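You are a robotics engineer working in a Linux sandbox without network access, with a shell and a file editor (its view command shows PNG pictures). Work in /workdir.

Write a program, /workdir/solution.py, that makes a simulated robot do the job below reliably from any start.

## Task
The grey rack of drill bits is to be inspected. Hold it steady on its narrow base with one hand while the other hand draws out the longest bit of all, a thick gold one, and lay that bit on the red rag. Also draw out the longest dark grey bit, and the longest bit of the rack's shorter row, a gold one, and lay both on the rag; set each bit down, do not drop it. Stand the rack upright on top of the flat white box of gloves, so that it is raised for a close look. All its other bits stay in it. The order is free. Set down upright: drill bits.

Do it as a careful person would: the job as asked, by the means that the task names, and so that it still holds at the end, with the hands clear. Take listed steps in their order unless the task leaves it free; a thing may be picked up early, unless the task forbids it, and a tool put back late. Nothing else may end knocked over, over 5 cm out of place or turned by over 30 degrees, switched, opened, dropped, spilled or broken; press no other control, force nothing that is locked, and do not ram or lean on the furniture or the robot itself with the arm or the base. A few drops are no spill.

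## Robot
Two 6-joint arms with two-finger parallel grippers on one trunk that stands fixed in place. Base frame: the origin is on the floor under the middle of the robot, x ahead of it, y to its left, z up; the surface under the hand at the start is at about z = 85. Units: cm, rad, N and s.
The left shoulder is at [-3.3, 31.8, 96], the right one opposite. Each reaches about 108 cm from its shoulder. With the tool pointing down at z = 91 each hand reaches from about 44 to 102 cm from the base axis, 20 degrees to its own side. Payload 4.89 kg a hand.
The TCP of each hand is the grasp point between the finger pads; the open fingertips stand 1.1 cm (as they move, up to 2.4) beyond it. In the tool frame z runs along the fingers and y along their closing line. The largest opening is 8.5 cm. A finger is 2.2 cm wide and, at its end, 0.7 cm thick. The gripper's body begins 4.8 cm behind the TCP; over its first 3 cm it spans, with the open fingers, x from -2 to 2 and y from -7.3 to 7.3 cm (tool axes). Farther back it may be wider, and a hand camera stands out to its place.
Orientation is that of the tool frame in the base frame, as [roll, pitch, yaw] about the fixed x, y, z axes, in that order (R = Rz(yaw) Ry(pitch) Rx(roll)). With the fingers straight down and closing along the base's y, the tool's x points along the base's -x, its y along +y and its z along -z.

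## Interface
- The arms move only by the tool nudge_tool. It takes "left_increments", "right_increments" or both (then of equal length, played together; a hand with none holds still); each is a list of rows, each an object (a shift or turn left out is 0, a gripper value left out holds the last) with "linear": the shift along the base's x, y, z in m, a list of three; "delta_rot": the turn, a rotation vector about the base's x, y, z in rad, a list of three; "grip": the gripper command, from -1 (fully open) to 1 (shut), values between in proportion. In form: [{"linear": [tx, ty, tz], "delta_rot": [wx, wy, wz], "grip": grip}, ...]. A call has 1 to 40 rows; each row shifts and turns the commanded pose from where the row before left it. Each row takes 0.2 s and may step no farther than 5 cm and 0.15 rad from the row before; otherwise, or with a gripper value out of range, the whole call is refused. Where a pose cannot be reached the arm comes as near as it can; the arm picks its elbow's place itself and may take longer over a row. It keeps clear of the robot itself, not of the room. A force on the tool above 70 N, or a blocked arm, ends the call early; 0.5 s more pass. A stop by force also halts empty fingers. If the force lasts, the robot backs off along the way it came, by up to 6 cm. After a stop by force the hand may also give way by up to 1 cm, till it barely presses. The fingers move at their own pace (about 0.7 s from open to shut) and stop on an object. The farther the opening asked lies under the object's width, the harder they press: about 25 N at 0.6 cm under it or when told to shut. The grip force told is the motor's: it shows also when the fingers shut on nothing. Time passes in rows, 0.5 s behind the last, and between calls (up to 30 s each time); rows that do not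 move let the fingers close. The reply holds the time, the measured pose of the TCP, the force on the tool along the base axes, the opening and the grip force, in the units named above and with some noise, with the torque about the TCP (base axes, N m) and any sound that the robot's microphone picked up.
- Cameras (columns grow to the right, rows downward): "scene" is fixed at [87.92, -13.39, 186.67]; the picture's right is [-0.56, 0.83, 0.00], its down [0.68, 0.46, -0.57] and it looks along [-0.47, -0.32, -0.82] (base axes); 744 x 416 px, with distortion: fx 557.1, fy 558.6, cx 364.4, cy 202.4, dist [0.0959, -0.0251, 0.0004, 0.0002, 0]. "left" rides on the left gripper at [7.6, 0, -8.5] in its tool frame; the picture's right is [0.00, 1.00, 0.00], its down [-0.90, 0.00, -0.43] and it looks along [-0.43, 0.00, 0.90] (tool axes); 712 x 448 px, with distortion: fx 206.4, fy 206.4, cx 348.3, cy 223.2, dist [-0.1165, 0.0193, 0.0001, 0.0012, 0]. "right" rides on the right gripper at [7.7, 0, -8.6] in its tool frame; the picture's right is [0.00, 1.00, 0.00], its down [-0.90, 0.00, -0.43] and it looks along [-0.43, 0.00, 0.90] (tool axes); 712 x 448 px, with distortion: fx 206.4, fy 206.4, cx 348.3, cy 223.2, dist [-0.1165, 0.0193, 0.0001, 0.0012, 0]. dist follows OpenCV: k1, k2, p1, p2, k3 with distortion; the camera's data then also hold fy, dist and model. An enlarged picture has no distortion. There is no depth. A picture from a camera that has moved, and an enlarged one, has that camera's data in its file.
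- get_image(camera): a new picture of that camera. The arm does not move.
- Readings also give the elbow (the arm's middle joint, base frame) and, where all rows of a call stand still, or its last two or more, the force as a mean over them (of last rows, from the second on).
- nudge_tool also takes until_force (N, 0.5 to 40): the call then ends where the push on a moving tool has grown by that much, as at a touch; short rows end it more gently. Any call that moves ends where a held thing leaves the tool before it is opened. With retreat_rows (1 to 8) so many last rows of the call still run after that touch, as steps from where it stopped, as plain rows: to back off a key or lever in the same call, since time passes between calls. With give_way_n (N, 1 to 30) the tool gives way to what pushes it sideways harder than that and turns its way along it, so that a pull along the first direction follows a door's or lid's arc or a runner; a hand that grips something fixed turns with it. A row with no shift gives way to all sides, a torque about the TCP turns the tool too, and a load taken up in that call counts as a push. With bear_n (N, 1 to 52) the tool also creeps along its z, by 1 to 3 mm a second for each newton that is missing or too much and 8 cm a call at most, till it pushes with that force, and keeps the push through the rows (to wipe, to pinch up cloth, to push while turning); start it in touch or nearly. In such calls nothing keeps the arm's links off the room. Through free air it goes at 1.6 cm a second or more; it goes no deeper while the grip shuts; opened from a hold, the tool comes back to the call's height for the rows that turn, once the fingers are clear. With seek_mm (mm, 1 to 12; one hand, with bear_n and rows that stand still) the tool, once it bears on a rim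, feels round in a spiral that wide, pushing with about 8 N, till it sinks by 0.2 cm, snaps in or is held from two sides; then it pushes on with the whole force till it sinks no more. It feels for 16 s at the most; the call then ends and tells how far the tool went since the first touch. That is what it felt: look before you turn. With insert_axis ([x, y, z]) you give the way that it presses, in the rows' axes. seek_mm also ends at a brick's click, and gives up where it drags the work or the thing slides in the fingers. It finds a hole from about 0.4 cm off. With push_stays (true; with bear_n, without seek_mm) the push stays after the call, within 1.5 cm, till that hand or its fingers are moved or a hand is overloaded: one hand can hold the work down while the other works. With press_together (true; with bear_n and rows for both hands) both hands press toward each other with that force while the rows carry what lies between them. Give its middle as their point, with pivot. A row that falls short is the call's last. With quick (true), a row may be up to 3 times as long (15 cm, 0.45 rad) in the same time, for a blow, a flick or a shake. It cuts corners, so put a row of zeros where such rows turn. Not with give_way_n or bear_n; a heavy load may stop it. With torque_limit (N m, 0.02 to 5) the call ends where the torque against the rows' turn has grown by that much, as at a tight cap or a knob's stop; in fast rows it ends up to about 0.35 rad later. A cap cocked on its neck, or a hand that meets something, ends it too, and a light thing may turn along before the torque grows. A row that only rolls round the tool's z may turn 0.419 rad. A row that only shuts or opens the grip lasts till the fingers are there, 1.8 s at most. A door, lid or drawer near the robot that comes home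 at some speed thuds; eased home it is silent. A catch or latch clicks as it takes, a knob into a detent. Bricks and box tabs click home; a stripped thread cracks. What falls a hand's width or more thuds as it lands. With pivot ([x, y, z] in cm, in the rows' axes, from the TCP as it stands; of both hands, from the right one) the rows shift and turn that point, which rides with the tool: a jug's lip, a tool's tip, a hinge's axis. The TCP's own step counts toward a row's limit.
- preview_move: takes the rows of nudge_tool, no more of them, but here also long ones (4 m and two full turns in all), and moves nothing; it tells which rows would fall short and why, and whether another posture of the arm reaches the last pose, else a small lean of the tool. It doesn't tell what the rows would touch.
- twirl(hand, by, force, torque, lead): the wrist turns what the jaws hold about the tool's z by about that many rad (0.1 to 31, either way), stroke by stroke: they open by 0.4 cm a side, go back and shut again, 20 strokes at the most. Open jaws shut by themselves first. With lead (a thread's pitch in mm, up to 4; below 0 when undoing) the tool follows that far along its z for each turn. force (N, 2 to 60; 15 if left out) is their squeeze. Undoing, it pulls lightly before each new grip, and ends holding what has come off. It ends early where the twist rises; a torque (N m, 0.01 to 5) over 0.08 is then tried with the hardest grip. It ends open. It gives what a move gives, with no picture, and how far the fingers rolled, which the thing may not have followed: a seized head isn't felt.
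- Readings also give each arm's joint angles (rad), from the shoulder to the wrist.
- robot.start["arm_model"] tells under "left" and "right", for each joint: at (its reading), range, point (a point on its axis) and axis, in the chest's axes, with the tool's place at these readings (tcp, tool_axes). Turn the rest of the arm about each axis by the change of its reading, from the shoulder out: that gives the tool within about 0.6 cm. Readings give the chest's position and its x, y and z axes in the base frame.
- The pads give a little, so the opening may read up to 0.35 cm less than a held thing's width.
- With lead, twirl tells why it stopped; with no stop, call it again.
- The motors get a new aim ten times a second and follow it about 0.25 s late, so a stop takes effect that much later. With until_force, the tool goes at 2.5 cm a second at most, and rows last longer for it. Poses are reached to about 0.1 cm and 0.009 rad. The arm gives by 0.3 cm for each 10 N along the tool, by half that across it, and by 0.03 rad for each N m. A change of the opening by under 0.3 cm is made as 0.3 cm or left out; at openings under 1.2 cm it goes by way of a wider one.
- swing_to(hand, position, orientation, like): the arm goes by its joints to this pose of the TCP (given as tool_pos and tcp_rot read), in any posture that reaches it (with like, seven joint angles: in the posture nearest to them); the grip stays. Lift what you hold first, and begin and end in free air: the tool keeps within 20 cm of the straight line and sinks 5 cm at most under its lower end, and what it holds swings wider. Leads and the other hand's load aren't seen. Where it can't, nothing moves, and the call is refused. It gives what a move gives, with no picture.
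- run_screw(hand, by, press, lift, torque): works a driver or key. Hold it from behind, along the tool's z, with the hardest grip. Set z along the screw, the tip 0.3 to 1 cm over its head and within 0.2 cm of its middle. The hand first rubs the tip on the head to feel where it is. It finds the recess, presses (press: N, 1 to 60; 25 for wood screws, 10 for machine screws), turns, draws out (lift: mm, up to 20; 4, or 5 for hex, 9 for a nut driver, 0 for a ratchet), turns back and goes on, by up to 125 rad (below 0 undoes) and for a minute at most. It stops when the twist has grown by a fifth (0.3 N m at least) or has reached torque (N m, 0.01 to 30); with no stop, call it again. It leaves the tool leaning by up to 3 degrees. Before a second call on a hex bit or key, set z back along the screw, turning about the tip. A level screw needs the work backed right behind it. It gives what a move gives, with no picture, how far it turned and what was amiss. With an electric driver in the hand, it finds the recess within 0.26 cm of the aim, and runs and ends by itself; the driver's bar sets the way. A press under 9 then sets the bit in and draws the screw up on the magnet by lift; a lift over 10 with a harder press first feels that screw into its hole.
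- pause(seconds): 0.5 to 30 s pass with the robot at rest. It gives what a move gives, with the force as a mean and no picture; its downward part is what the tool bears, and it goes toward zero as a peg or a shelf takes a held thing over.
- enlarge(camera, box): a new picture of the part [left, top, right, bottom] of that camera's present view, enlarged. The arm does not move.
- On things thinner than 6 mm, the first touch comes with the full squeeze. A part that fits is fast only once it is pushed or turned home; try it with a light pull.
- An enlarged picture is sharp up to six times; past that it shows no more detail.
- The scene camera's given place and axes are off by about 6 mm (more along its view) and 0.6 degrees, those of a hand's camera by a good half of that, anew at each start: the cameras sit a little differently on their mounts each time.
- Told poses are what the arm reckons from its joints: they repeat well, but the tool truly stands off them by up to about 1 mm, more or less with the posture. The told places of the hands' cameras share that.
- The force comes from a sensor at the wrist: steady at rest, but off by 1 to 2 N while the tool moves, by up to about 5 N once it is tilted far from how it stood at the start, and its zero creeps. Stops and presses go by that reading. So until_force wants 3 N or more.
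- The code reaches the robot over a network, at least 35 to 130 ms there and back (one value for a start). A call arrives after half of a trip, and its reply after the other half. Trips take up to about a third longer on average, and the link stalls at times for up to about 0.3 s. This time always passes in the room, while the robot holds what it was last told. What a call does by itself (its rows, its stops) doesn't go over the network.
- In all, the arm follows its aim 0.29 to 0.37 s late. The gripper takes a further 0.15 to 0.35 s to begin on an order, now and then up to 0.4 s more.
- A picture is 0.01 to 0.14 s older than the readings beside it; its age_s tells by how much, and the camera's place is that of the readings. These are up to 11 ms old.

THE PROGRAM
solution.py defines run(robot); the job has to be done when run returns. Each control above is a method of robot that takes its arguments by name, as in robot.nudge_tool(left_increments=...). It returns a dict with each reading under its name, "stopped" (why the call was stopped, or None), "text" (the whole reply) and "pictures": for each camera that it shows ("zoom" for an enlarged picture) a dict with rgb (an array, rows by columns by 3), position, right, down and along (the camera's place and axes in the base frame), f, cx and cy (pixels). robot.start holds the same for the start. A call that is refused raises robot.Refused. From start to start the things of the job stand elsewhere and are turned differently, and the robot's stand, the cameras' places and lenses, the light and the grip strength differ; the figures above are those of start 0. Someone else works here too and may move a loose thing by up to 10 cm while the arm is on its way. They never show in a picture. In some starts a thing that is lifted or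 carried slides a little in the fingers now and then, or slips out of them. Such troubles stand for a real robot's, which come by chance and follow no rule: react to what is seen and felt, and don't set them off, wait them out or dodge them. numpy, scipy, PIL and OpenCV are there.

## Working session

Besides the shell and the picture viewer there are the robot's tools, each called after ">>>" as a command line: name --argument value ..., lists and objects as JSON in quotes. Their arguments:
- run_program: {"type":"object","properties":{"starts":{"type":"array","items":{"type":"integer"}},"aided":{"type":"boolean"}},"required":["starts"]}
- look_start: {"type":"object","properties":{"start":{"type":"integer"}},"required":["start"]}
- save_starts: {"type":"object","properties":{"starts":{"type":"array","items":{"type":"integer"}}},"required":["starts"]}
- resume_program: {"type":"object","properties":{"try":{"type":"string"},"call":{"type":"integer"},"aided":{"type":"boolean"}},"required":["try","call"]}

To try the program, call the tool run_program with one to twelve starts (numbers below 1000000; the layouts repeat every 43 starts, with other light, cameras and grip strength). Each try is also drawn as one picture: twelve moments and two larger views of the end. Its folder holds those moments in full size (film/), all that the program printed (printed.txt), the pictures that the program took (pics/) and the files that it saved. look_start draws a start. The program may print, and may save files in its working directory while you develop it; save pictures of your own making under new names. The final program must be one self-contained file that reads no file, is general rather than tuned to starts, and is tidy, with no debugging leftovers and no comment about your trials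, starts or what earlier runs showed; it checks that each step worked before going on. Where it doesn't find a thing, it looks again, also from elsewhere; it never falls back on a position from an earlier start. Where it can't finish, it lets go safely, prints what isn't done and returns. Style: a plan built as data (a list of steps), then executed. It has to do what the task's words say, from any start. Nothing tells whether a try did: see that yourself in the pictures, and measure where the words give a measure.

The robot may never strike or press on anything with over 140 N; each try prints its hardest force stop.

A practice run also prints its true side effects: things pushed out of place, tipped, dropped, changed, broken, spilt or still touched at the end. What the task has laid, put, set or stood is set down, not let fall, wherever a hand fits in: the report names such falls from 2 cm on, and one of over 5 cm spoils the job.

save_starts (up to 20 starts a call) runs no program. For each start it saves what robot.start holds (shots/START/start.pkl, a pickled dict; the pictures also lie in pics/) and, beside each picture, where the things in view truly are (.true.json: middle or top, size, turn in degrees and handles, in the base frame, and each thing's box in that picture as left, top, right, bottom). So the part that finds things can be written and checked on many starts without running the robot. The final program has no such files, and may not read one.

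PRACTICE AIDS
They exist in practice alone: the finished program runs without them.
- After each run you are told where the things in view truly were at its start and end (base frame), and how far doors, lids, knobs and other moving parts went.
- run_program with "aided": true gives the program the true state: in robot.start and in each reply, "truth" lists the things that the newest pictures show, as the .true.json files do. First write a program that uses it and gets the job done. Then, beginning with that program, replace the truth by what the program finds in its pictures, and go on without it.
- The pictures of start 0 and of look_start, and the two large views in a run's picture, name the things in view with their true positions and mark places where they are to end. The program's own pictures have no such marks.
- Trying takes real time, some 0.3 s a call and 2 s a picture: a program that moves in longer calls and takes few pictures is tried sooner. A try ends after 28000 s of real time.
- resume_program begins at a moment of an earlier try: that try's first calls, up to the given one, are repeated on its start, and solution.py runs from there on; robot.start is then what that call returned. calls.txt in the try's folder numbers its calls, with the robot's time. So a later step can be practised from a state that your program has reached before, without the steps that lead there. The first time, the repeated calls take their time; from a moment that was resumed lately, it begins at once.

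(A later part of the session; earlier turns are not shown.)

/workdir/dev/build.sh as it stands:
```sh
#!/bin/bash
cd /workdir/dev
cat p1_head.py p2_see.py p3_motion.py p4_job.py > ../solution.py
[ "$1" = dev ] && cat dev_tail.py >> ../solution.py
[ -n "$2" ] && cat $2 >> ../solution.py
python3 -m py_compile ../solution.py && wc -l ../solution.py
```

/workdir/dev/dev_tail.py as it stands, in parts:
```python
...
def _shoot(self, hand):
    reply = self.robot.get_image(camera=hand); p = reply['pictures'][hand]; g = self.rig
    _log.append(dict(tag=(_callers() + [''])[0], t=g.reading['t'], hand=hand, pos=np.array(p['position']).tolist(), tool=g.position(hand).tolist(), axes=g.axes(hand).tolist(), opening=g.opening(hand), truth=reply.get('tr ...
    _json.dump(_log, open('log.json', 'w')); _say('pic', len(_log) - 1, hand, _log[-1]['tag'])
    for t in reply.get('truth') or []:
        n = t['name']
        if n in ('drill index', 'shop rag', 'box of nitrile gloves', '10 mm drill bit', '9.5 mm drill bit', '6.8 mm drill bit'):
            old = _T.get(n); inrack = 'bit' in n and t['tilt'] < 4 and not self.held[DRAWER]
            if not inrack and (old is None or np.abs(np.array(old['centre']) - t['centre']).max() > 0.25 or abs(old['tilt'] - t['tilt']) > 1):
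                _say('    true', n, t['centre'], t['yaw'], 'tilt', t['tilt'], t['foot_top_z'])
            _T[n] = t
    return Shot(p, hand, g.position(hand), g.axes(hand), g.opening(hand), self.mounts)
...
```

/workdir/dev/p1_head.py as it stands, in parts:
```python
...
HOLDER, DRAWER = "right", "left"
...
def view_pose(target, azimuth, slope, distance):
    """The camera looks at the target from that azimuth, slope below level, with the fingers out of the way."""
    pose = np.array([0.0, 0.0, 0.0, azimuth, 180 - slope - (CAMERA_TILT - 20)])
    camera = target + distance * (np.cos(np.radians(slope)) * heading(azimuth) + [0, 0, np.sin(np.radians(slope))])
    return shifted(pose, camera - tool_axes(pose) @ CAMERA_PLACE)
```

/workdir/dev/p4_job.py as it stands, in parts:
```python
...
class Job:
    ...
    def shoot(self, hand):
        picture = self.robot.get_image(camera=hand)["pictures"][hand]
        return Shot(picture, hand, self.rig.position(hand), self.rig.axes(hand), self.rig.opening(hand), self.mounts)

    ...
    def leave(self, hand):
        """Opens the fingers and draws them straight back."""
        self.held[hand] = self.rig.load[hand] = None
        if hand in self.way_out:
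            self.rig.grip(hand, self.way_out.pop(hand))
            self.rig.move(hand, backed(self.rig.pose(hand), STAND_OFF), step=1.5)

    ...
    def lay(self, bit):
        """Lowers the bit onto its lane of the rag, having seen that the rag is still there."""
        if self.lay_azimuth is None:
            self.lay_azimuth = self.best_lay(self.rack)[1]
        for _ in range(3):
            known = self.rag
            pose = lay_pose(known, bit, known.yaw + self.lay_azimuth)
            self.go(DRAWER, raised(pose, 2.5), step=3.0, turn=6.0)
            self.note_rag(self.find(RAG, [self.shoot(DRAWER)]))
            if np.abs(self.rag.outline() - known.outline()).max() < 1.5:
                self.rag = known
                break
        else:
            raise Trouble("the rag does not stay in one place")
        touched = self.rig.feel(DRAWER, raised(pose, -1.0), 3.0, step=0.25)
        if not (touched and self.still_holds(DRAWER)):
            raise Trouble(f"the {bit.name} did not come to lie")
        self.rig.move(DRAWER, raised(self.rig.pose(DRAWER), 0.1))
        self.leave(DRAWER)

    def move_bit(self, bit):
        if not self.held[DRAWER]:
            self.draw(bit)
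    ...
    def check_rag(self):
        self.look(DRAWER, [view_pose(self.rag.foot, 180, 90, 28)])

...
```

>>> run_program --starts '[1,5]' --aided true

```text
start 1: the program crashed; ended at 2 s after 2 calls; force stops 0; side effects: none; picture: runs/009_start1/film.png
truly, at the start (base frame, cm): drill index middle [45.0, -60.2, 93.2], turned -32.0 degrees; 10 mm drill bit middle [40.4, -57.9, 95.7], turned 52.0 degrees; shop rag middle [53.3, -24.2, 85.1], its own corners [[44.4, -16.0, 85.1], [45.0, -32.7, 85.2], [61.7, -32.2, 85.1], [61.1, -15.5, 85.2]], 100% lying open; 9.5 mm drill bit middle [41.7, -58.7, 95.5], turned 89.0 degrees; 6.8 mm drill bit middle [39.1, -59.7, 93.6], turned -32.0 degrees; box of nitrile gloves middle [55.0, -88.0, 88.3], turned -145.0 degrees; 9 mm drill bit middle [42.8, -59.4, 95.3], turned 126.0 degrees; 8.7 mm drill bit middle [44.0, -60.1, 95.1], turned 163.0 degrees; 8.5 mm drill bit middle [45.1, -60.8, 95.1], turned -160.0 degrees; 8 mm drill bit middle [46.2, -61.5, 94.8], turned -123.0 degrees; 6.4 mm drill bit middle [41.0, -60.9, 93.5], turned 42.0 degrees; 6 mm drill bit middle [41.9, -61.4, 93.3], turned 79.0 degrees; 7.5 mm drill bit middle [47.3, -62.1, 94.6], turned -86.0 degrees; 5.8 mm drill bit middle [42.8, -62.0, 93.2], turned 116.0 degrees; 5.5 mm drill bit middle [43.7, -62.5, 93.1], turned 153.0 degrees; 7.2 mm drill bit middle [48.3, -62.7, 94.5], turned -49.0 degrees
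truly, at the end (base frame, cm): drill index middle [45.0, -60.2, 93.2], turned -32.0 degrees; 10 mm drill bit middle [40.4, -57.9, 95.7], turned 52.0 degrees; shop rag middle [53.3, -24.2, 85.1], its own corners [[44.4, -16.0, 85.1], [45.0, -32.7, 85.2], [61.7, -32.2, 85.1], [61.1, -15.5, 85.2]], 100% lying open; 9.5 mm drill bit middle [41.7, -58.7, 95.5], turned 89.0 degrees; 6.8 mm drill bit middle [39.1, -59.7, 93.6], turned -32.0 degrees; box of nitrile gloves middle [55.0, -88.0, 88.3], turned -145.0 degrees; 9 mm drill bit middle [42.8, -59.4, 95.3], turned 126.0 degrees; 8.7 mm drill bit middle [44.0, -60.1, 95.1], turned 163.0 degrees; 8.5 mm drill bit middle [45.1, -60.8, 95.1], turned -160.0 degrees; 8 mm drill bit middle [46.2, -61.5, 94.8], turned -123.0 degrees; 6.4 mm drill bit middle [41.0, -60.9, 93.5], turned 42.0 degrees; 6 mm drill bit middle [41.9, -61.4, 93.3], turned 79.0 degrees; 7.5 mm drill bit middle [47.3, -62.1, 94.6], turned -86.0 degrees; 5.8 mm drill bit middle [42.8, -62.0, 93.2], turned 116.0 degrees; 5.5 mm drill bit middle [43.7, -62.5, 93.1], turned 153.0 degrees; 7.2 mm drill bit middle [48.3, -62.7, 94.5], turned -49.0 degrees
Traceback (most recent call last):
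  File "solution.py", line 1014, in run
    if not perform(job, step):
           ~~~~~~~^^^^^^^^^^^
  File "solution.py", line 1004, in perform
    step.action(job, *step.arguments)
    ~~~~~~~~~~~^^^^^^^^^^^^^^^^^^^^^^
  File "solution.py", line 680, in survey
    shots = [self.look(hand, [view_pose(np.r_[spot, BENCH], 180, 90, 45)])
             ~~~~~~~~~^^^^^^^^^^^^^^^^^^^^^^^^^^^^^^^^^^^^^^^^^^^^^^^^^^^^
  File "solution.py", line 668, in look
    return self.shoot(hand)
           ~~~~~~~~~~^^^^^^
  File "solution.py", line 1061, in _shoot
    _say('    true', n, t['centre'], t['yaw'], 'tilt', t['tilt'], t['foot_top_z'])
                                     ~^^^^^^^
KeyError: 'yaw'

start 5: the program crashed; ended at 2 s after 2 calls; force stops 0; side effects: none; picture: runs/009_start5/film.png
truly, at the start (base frame, cm): drill index middle [46.6, -44.7, 93.2], turned 60.0 degrees; 10 mm drill bit middle [44.5, -49.3, 95.7], turned 144.0 degrees; shop rag middle [48.3, -19.2, 85.1], its own corners [[39.4, -11.0, 85.1], [40.0, -27.7, 85.2], [56.7, -27.2, 85.1], [56.1, -10.5, 85.2]], 100% lying open; 9.5 mm drill bit middle [45.2, -48.1, 95.5], turned -179.0 degrees; 6.8 mm drill bit middle [46.3, -50.6, 93.6], turned 60.0 degrees; box of nitrile gloves middle [48.7, -62.6, 88.3], turned 167.0 degrees; 9 mm drill bit middle [45.9, -46.9, 95.3], turned -142.0 degrees; 6.4 mm drill bit middle [47.4, -48.7, 93.5], turned 134.0 degrees; 8.7 mm drill bit middle [46.6, -45.7, 95.1], turned -105.0 degrees; 6 mm drill bit middle [48.0, -47.7, 93.3], turned 171.0 degrees; 5.8 mm drill bit middle [48.5, -46.8, 93.2], turned -152.0 degrees; 8.5 mm drill bit middle [47.3, -44.6, 95.1], turned -68.0 degrees; 5.5 mm drill bit middle [49.0, -46.0, 93.1], turned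 -115.0 degrees; 8 mm drill bit middle [47.9, -43.5, 94.8], turned -31.0 degrees; 5.2 mm drill bit middle [49.5, -45.1, 92.9], turned -78.0 degrees; 5 mm drill bit middle [50.0, -44.3, 92.8], turned -41.0 degrees
truly, at the end (base frame, cm): drill index middle [46.6, -44.7, 93.2], turned 60.0 degrees; 10 mm drill bit middle [44.5, -49.3, 95.7], turned 144.0 degrees; shop rag middle [48.3, -19.2, 85.1], its own corners [[39.4, -11.0, 85.1], [40.0, -27.7, 85.2], [56.7, -27.2, 85.1], [56.1, -10.5, 85.2]], 100% lying open; 9.5 mm drill bit middle [45.2, -48.1, 95.5], turned -179.0 degrees; 6.8 mm drill bit middle [46.3, -50.6, 93.6], turned 60.0 degrees; box of nitrile gloves middle [48.7, -62.6, 88.3], turned 167.0 degrees; 9 mm drill bit middle [45.9, -46.9, 95.3], turned -142.0 degrees; 6.4 mm drill bit middle [47.4, -48.7, 93.5], turned 134.0 degrees; 8.7 mm drill bit middle [46.6, -45.7, 95.1], turned -105.0 degrees; 6 mm drill bit middle [48.0, -47.7, 93.3], turned 171.0 degrees; 5.8 mm drill bit middle [48.5, -46.8, 93.2], turned -152.0 degrees; 8.5 mm drill bit middle [47.3, -44.6, 95.1], turned -68.0 degrees; 5.5 mm drill bit middle [49.0, -46.0, 93.1], turned -115.0 degrees; 8 mm drill bit middle [47.9, -43.5, 94.8], turned -31.0 degrees; 5.2 mm drill bit middle [49.5, -45.1, 92.9], turned -78.0 degrees; 5 mm drill bit middle [50.0, -44.3, 92.8], turned -41.0 degrees
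Traceback (most recent call last):
  File "solution.py", line 1014, in run
    if not perform(job, step):
           ~~~~~~~^^^^^^^^^^^
  File "solution.py", line 1004, in perform
    step.action(job, *step.arguments)
    ~~~~~~~~~~~^^^^^^^^^^^^^^^^^^^^^^
  File "solution.py", line 680, in survey
    shots = [self.look(hand, [view_pose(np.r_[spot, BENCH], 180, 90, 45)])
             ~~~~~~~~~^^^^^^^^^^^^^^^^^^^^^^^^^^^^^^^^^^^^^^^^^^^^^^^^^^^^
  File "solution.py", line 668, in look
    return self.shoot(hand)
           ~~~~~~~~~~^^^^^^
  File "solution.py", line 1061, in _shoot
    _say('    true', n, t['centre'], t['yaw'], 'tilt', t['tilt'], t['foot_top_z'])
                                     ~^^^^^^^
KeyError: 'yaw'
```

```bash
cd /workdir/dev; python3 - <<'E'
s=open('dev_tail.py').read()
s=s.replace("        n = t['name']\n","        n = t['name']; t = dict(dict(yaw=0, tilt=0, foot_top_z=0), **t)\n")
open('dev_tail.py','w').write(s)
E
./build.sh dev
```

```text
1079 ../solution.py
```

>>> run_program --starts '[1,5]' --aided true

```text
start 1: the program ran to its end; ended at 187 s after 89 calls; force stops 0; side effects: drill index is still touched; picture: runs/010_start1/film.png
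truly, at the start (base frame, cm): drill index middle [45.0, -60.2, 93.2], turned -32.0 degrees; 10 mm drill bit middle [40.4, -57.9, 95.7], turned 52.0 degrees; shop rag middle [53.3, -24.2, 85.1], its own corners [[44.4, -16.0, 85.1], [45.0, -32.7, 85.2], [61.7, -32.2, 85.1], [61.1, -15.5, 85.2]], 100% lying open; 9.5 mm drill bit middle [41.7, -58.7, 95.5], turned 89.0 degrees; 6.8 mm drill bit middle [39.1, -59.7, 93.6], turned -32.0 degrees; box of nitrile gloves middle [55.0, -88.0, 88.3], turned -145.0 degrees; 9 mm drill bit middle [42.8, -59.4, 95.3], turned 126.0 degrees; 8.7 mm drill bit middle [44.0, -60.1, 95.1], turned 163.0 degrees; 8.5 mm drill bit middle [45.1, -60.8, 95.1], turned -160.0 degrees; 8 mm drill bit middle [46.2, -61.5, 94.8], turned -123.0 degrees; 6.4 mm drill bit middle [41.0, -60.9, 93.5], turned 42.0 degrees; 6 mm drill bit middle [41.9, -61.4, 93.3], turned 79.0 degrees; 7.5 mm drill bit middle [47.3, -62.1, 94.6], turned -86.0 degrees; 5.8 mm drill bit middle [42.8, -62.0, 93.2], turned 116.0 degrees; 5.5 mm drill bit middle [43.7, -62.5, 93.1], turned 153.0 degrees; 7.2 mm drill bit middle [48.3, -62.7, 94.5], turned -49.0 degrees
truly, at the end (base frame, cm): drill index middle [51.6, -45.4, 93.2], turned -59.0 degrees; 10 mm drill bit middle [53.3, -24.4, 85.6], turned 137.0 degrees; shop rag middle [53.3, -24.2, 85.1], its own corners [[44.4, -16.0, 85.1], [45.0, -32.7, 85.2], [61.7, -32.2, 85.1], [61.1, -15.5, 85.2]], 100% lying open; 9.5 mm drill bit middle [55.8, -26.7, 85.5], turned 137.0 degrees; 6.8 mm drill bit middle [50.8, -21.9, 85.4], turned -44.0 degrees; box of nitrile gloves middle [55.0, -88.0, 88.3], turned -145.0 degrees; 4 mm drill bit middle [52.1, -51.7, 92.4], turned -12.0 degrees; 4.2 mm drill bit middle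 [51.7, -50.9, 92.5], turned -49.0 degrees; 4.5 mm drill bit middle [51.3, -50.2, 92.6], turned -86.0 degrees; 4.8 mm drill bit middle [50.8, -49.4, 92.8], turned -124.0 degrees; 5 mm drill bit middle [50.3, -48.6, 92.8], turned -161.0 degrees; 7 mm drill bit middle [53.9, -50.3, 94.4], turned -39.0 degrees; 7.2 mm drill bit middle [53.3, -49.2, 94.5], turned -76.0 degrees; 5.2 mm drill bit middle [49.8, -47.7, 92.9], turned 163.0 degrees; 7.5 mm drill bit middle [52.7, -48.2, 94.6], turned -113.0 degrees; 5.5 mm drill bit middle [49.3, -46.9, 93.1], turned 126.0 degrees
Trouble with 'check the bits on the rag': no clear way for the left hand
Trouble with 'check the bits on the rag': no clear way for the left hand
Trouble with 'check the bits on the rag': no clear way for the left hand
Trouble with 'check the bits on the rag': no clear way for the left hand
Not done: check the bits on the rag; stand the rack on the glove box; take the hands clear

start 5: the program ran to its end; ended at 242 s after 116 calls; force stops 0; side effects: none; picture: runs/010_start5/film.png
truly, at the start (base frame, cm): drill index middle [46.6, -44.7, 93.2], turned 60.0 degrees; 10 mm drill bit middle [44.5, -49.3, 95.7], turned 144.0 degrees; shop rag middle [48.3, -19.2, 85.1], its own corners [[39.4, -11.0, 85.1], [40.0, -27.7, 85.2], [56.7, -27.2, 85.1], [56.1, -10.5, 85.2]], 100% lying open; 9.5 mm drill bit middle [45.2, -48.1, 95.5], turned -179.0 degrees; 6.8 mm drill bit middle [46.3, -50.6, 93.6], turned 60.0 degrees; box of nitrile gloves middle [48.7, -62.6, 88.3], turned 167.0 degrees; 9 mm drill bit middle [45.9, -46.9, 95.3], turned -142.0 degrees; 6.4 mm drill bit middle [47.4, -48.7, 93.5], turned 134.0 degrees; 8.7 mm drill bit middle [46.6, -45.7, 95.1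], turned -105.0 degrees; 6 mm drill bit middle [48.0, -47.7, 93.3], turned 171.0 degrees; 5.8 mm drill bit middle [48.5, -46.8, 93.2], turned -152.0 degrees; 8.5 mm drill bit middle [47.3, -44.6, 95.1], turned -68.0 degrees; 5.5 mm drill bit middle [49.0, -46.0, 93.1], turned -115.0 degrees; 8 mm drill bit middle [47.9, -43.5, 94.8], turned -31.0 degrees; 5.2 mm drill bit middle [49.5, -45.1, 92.9], turned -78.0 degrees; 5 mm drill bit middle [50.0, -44.3, 92.8], turned -41.0 degrees
truly, at the end (base frame, cm): drill index middle [48.7, -62.7, 99.8], turned -13.0 degrees; 10 mm drill bit middle [48.5, -19.8, 85.6], turned 137.0 degrees; shop rag middle [48.3, -19.2, 85.1], its own corners [[39.4, -11.0, 85.1], [40.0, -27.7, 85.2], [56.7, -27.2, 85.1], [56.1, -10.5, 85.2]], 100% lying open; 9.5 mm drill bit middle [50.9, -22.0, 85.5], turned 136.0 degrees; 6.8 mm drill bit middle [46.0, -17.2, 85.4], turned -44.0 degrees; box of nitrile gloves middle [48.7, -62.6, 88.3], turned 167.0 degrees; 9 mm drill bit middle [46.4, -62.7, 101.8], turned 145.0 degrees; 8.7 mm drill bit middle [47.8, -63.0, 101.7], turned -178.0 degrees; 8.5 mm drill bit middle [49.0, -63.3, 101.6], turned -141.0 degrees; 8 mm drill bit middle [50.3, -63.5, 101.4], turned -104.0 degrees; 7.5 mm drill bit middle [51.5, -63.8, 101.2], turned -67.0 degrees; 7.2 mm drill bit middle [52.7, -64.1, 101.1], turned -30.0 degrees; 6.4 mm drill bit middle [45.2, -64.6, 100.0], turned 61.0 degrees; 6 mm drill bit middle [46.2, -64.9, 99.8], turned 98.0 degrees; 5.8 mm drill bit middle [47.3, -65.1, 99.7], turned 135.0 degrees; 7 mm drill bit middle [53.8, -64.3, 101.0], turned 7.0 degrees
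Done.
```

```bash
cd /workdir/runs; for r in 010_start1 010_start5; do echo $r; grep -E 'CONF|search|watch|!!' $r/log.txt | cut -c1-170 | head -36; done
```

```text
010_start1
4.7   search rag [ 53.26 -24.38   1.31] 0.8 cpu 0.6
4.7   search glove box [ 55.07 -87.91  35.34] 0.7 cpu 1.2
4.7   search rack [ 45.2  -60.17 328.49] 0.75 cpu 2.7
13.6   CONF inspect_rack [ 0.05 -0.19  0.04] sup [0.78 0.81 0.8 ] mount [-0.23 -0.19 -0.1   0.05 -0.08 -0.19]
20.7   CONF lift_rack [ 0.05 -0.12 -0.12] sup [0.77 0.75 0.81 0.84] mount [-0.27 -0.2  -0.07  0.06 -0.06 -0.16]
42.5   CONF stand_rack [ 0.09 -0.04 -0.02] sup [0.89] mount [-0.22 -0.18 -0.06  0.06 -0.06 -0.15]
51.3   CONF hold_base [ 0.04 -0.04 -0.17] sup [0.88 0.63] mount [-0.18 -0.21 -0.14  0.05 -0.05 -0.13]
70.0   CONF inspect_rack [-0.23 -0.06 -0.21] sup [0.73] mount [-0.18 -0.21 -0.14  0.24 -0.15 -0.19]
76.3   CONF draw [-0.   -0.1  -0.08] sup [0.72 0.67] mount [-0.18 -0.21 -0.14  0.44 -0.05 -0.09]
96.2   search rag [ 53.6  -24.38   0.95] 0.6 cpu 0.9
111.8   CONF draw [-0.01 -0.1  -0.16] sup [0.73 0.66 0.69] mount [-0.18 -0.21 -0.14  0.42 -0.04 -0.12]
131.5   search rag [ 53.55 -24.39   0.41] 0.57 cpu 1.0
148.0   CONF draw [-0.01 -0.11 -0.07] sup [0.73 0.68 0.69 0.54] mount [-0.17 -0.21 -0.14  0.43 -0.04 -0.11]
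168.2   search rag [ 53.66 -24.35  90.87] 0.57 cpu 0.8
181.5   search rag [ 53.15 -24.43   1.14] 0.64 cpu 0.3
184.3   search rag [ 53.4  -24.41  90.37] 0.63 cpu 0.3
187.1   search rag [ 53.16 -24.43   1.17] 0.64 cpu 0.3
010_start5
4.0   search rag [ 48.46 -19.6    1.05] 0.77 cpu 0.5
4.0   search glove box [ 48.63 -62.81 166.95] 0.66 cpu 1.8
4.0   search rack [ 46.82 -44.85  59.85] 0.68 cpu 2.7
15.8   CONF inspect_rack [ 0.04 -0.15 -0.17] sup [0.87 0.65 0.68] mount [-0.07  0.12 -0.72  0.16  0.04  0.13]
21.0   CONF lift_rack [ 0.01 -0.15 -0.1 ] sup [0.88 0.65 0.68 0.87] mount [ 0.04  0.15 -0.67  0.16  0.01  0.1 ]
45.4   CONF stand_rack [ 0.08 -0.04 -0.01] sup [0.91] mount [ 0.07  0.17 -0.66  0.16  0.01  0.1 ]
55.6   CONF hold_base [ 0.07 -0.01  0.23] sup [0.91 0.6 ] mount [ 0.08  0.14 -0.69  0.16  0.    0.1 ]
73.6   CONF inspect_rack [-0.14 -0.02  0.21] sup [0.78] mount [ 0.08  0.15 -0.7   0.41 -0.12 -0.09]
80.5   CONF draw [-0.13 -0.09  0.16] sup [0.79 0.62] mount [ 0.08  0.14 -0.69  0.39 -0.06 -0.04]
99.9   search rag [ 48.65 -19.2    0.66] 0.7 cpu 0.6
115.1   CONF draw [-0.16 -0.1  -0.05] sup [0.76 0.63 0.67] mount [ 0.08  0.14 -0.69  0.36 -0.   -0.06]
138.9   search rag [ 48.6  -19.18   0.47] 0.6 cpu 0.8
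158.7   CONF draw [-0.15 -0.13 -0.18] sup [0.73 0.67 0.69 0.65] mount [ 0.07  0.14 -0.69  0.35  0.02 -0.04]
178.4   search rag [ 48.69 -19.11  91.2 ] 0.62 cpu 0.6
202.1   search glove box [ 48.8  -62.59 167.15] 0.95 cpu 0.3
207.5   CONF lift_rack [ 0.09 -0.05 -0.15] sup [0.88] mount [ 0.06  0.15 -0.69  0.35  0.02 -0.04]
218.2 pic 16 left watch_box
218.2 pic 17 right watch_box
218.2   watch True [0.6  0.56] [ 48.8  -62.59 167.15]
221.8 pic 18 left watch_box
221.8 pic 19 right watch_box
221.8   watch True [0.83 0.95] [ 48.8  -62.59 167.15]
227.0 pic 20 left watch_box
227.0 pic 21 right watch_box
227.0   watch True [0.8  0.88] [ 48.8  -62.59 167.15]
235.6   CONF stand_rack [ 0.02 -0.05 -0.1 ] sup [0.78] mount [ 0.09  0.15 -0.69  0.35  0.02 -0.04]
```

View /workdir/runs/010_start5/film.png

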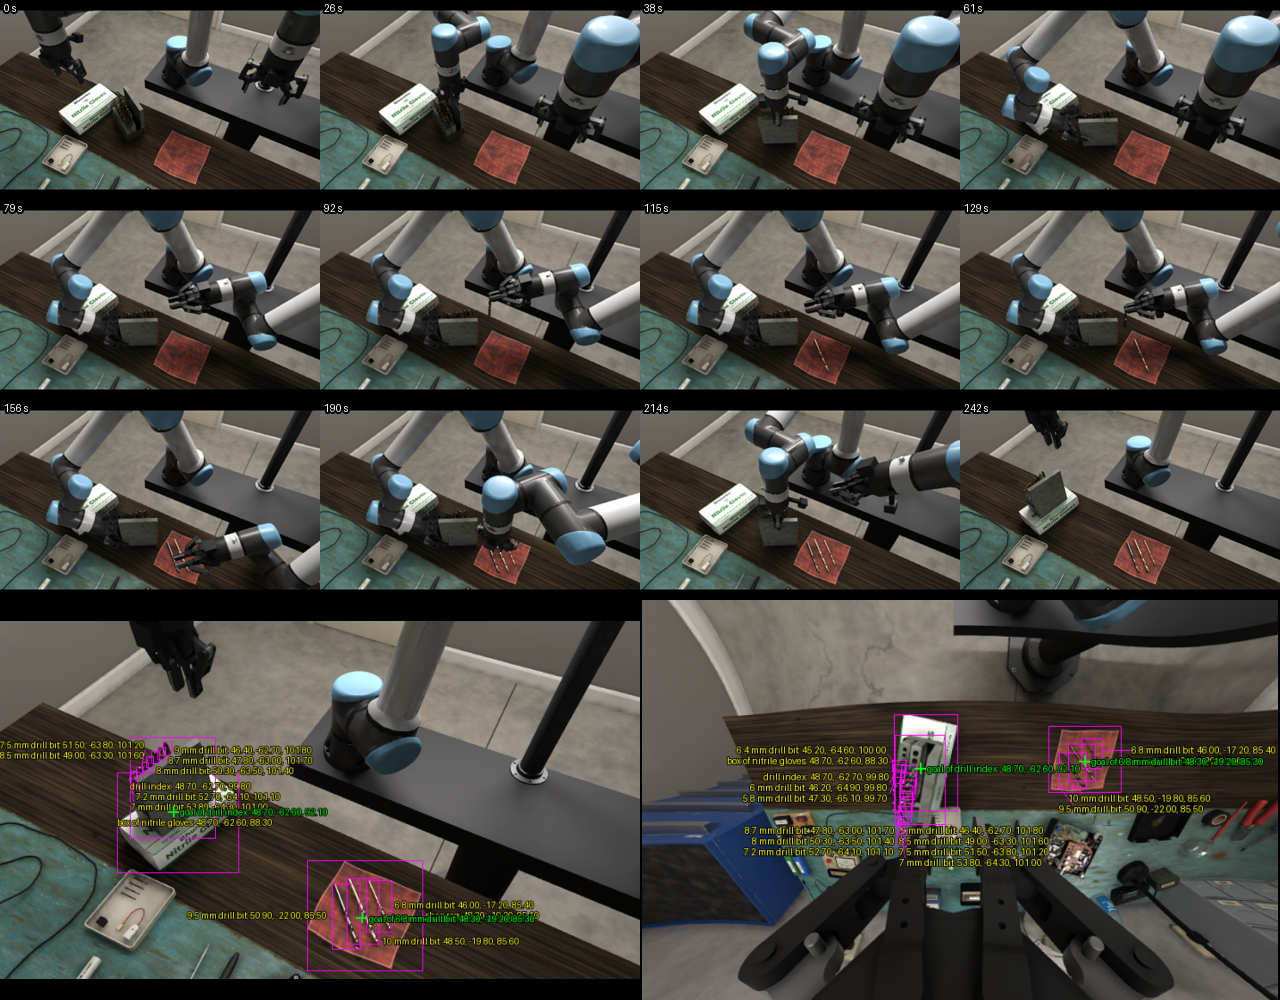

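```bash
cd /workdir/dev; python3 - <<'E'
s=open('p4_job.py').read()
s=s.replace("[view_pose(self.rag.foot, 180, 90, 28)]","[view_pose(self.rag.foot, azimuth, 90, 28) for azimuth in (225, 270, 180)]")
s=s.replace('''        self.leave(DRAWER)

    def move_bit''','''        self.leave(DRAWER)
        self.shoot(DRAWER)

    def move_bit''')
open('p4_job.py','w').write(s)
E
./build.sh dev
```

```text
1080 ../solution.py
```

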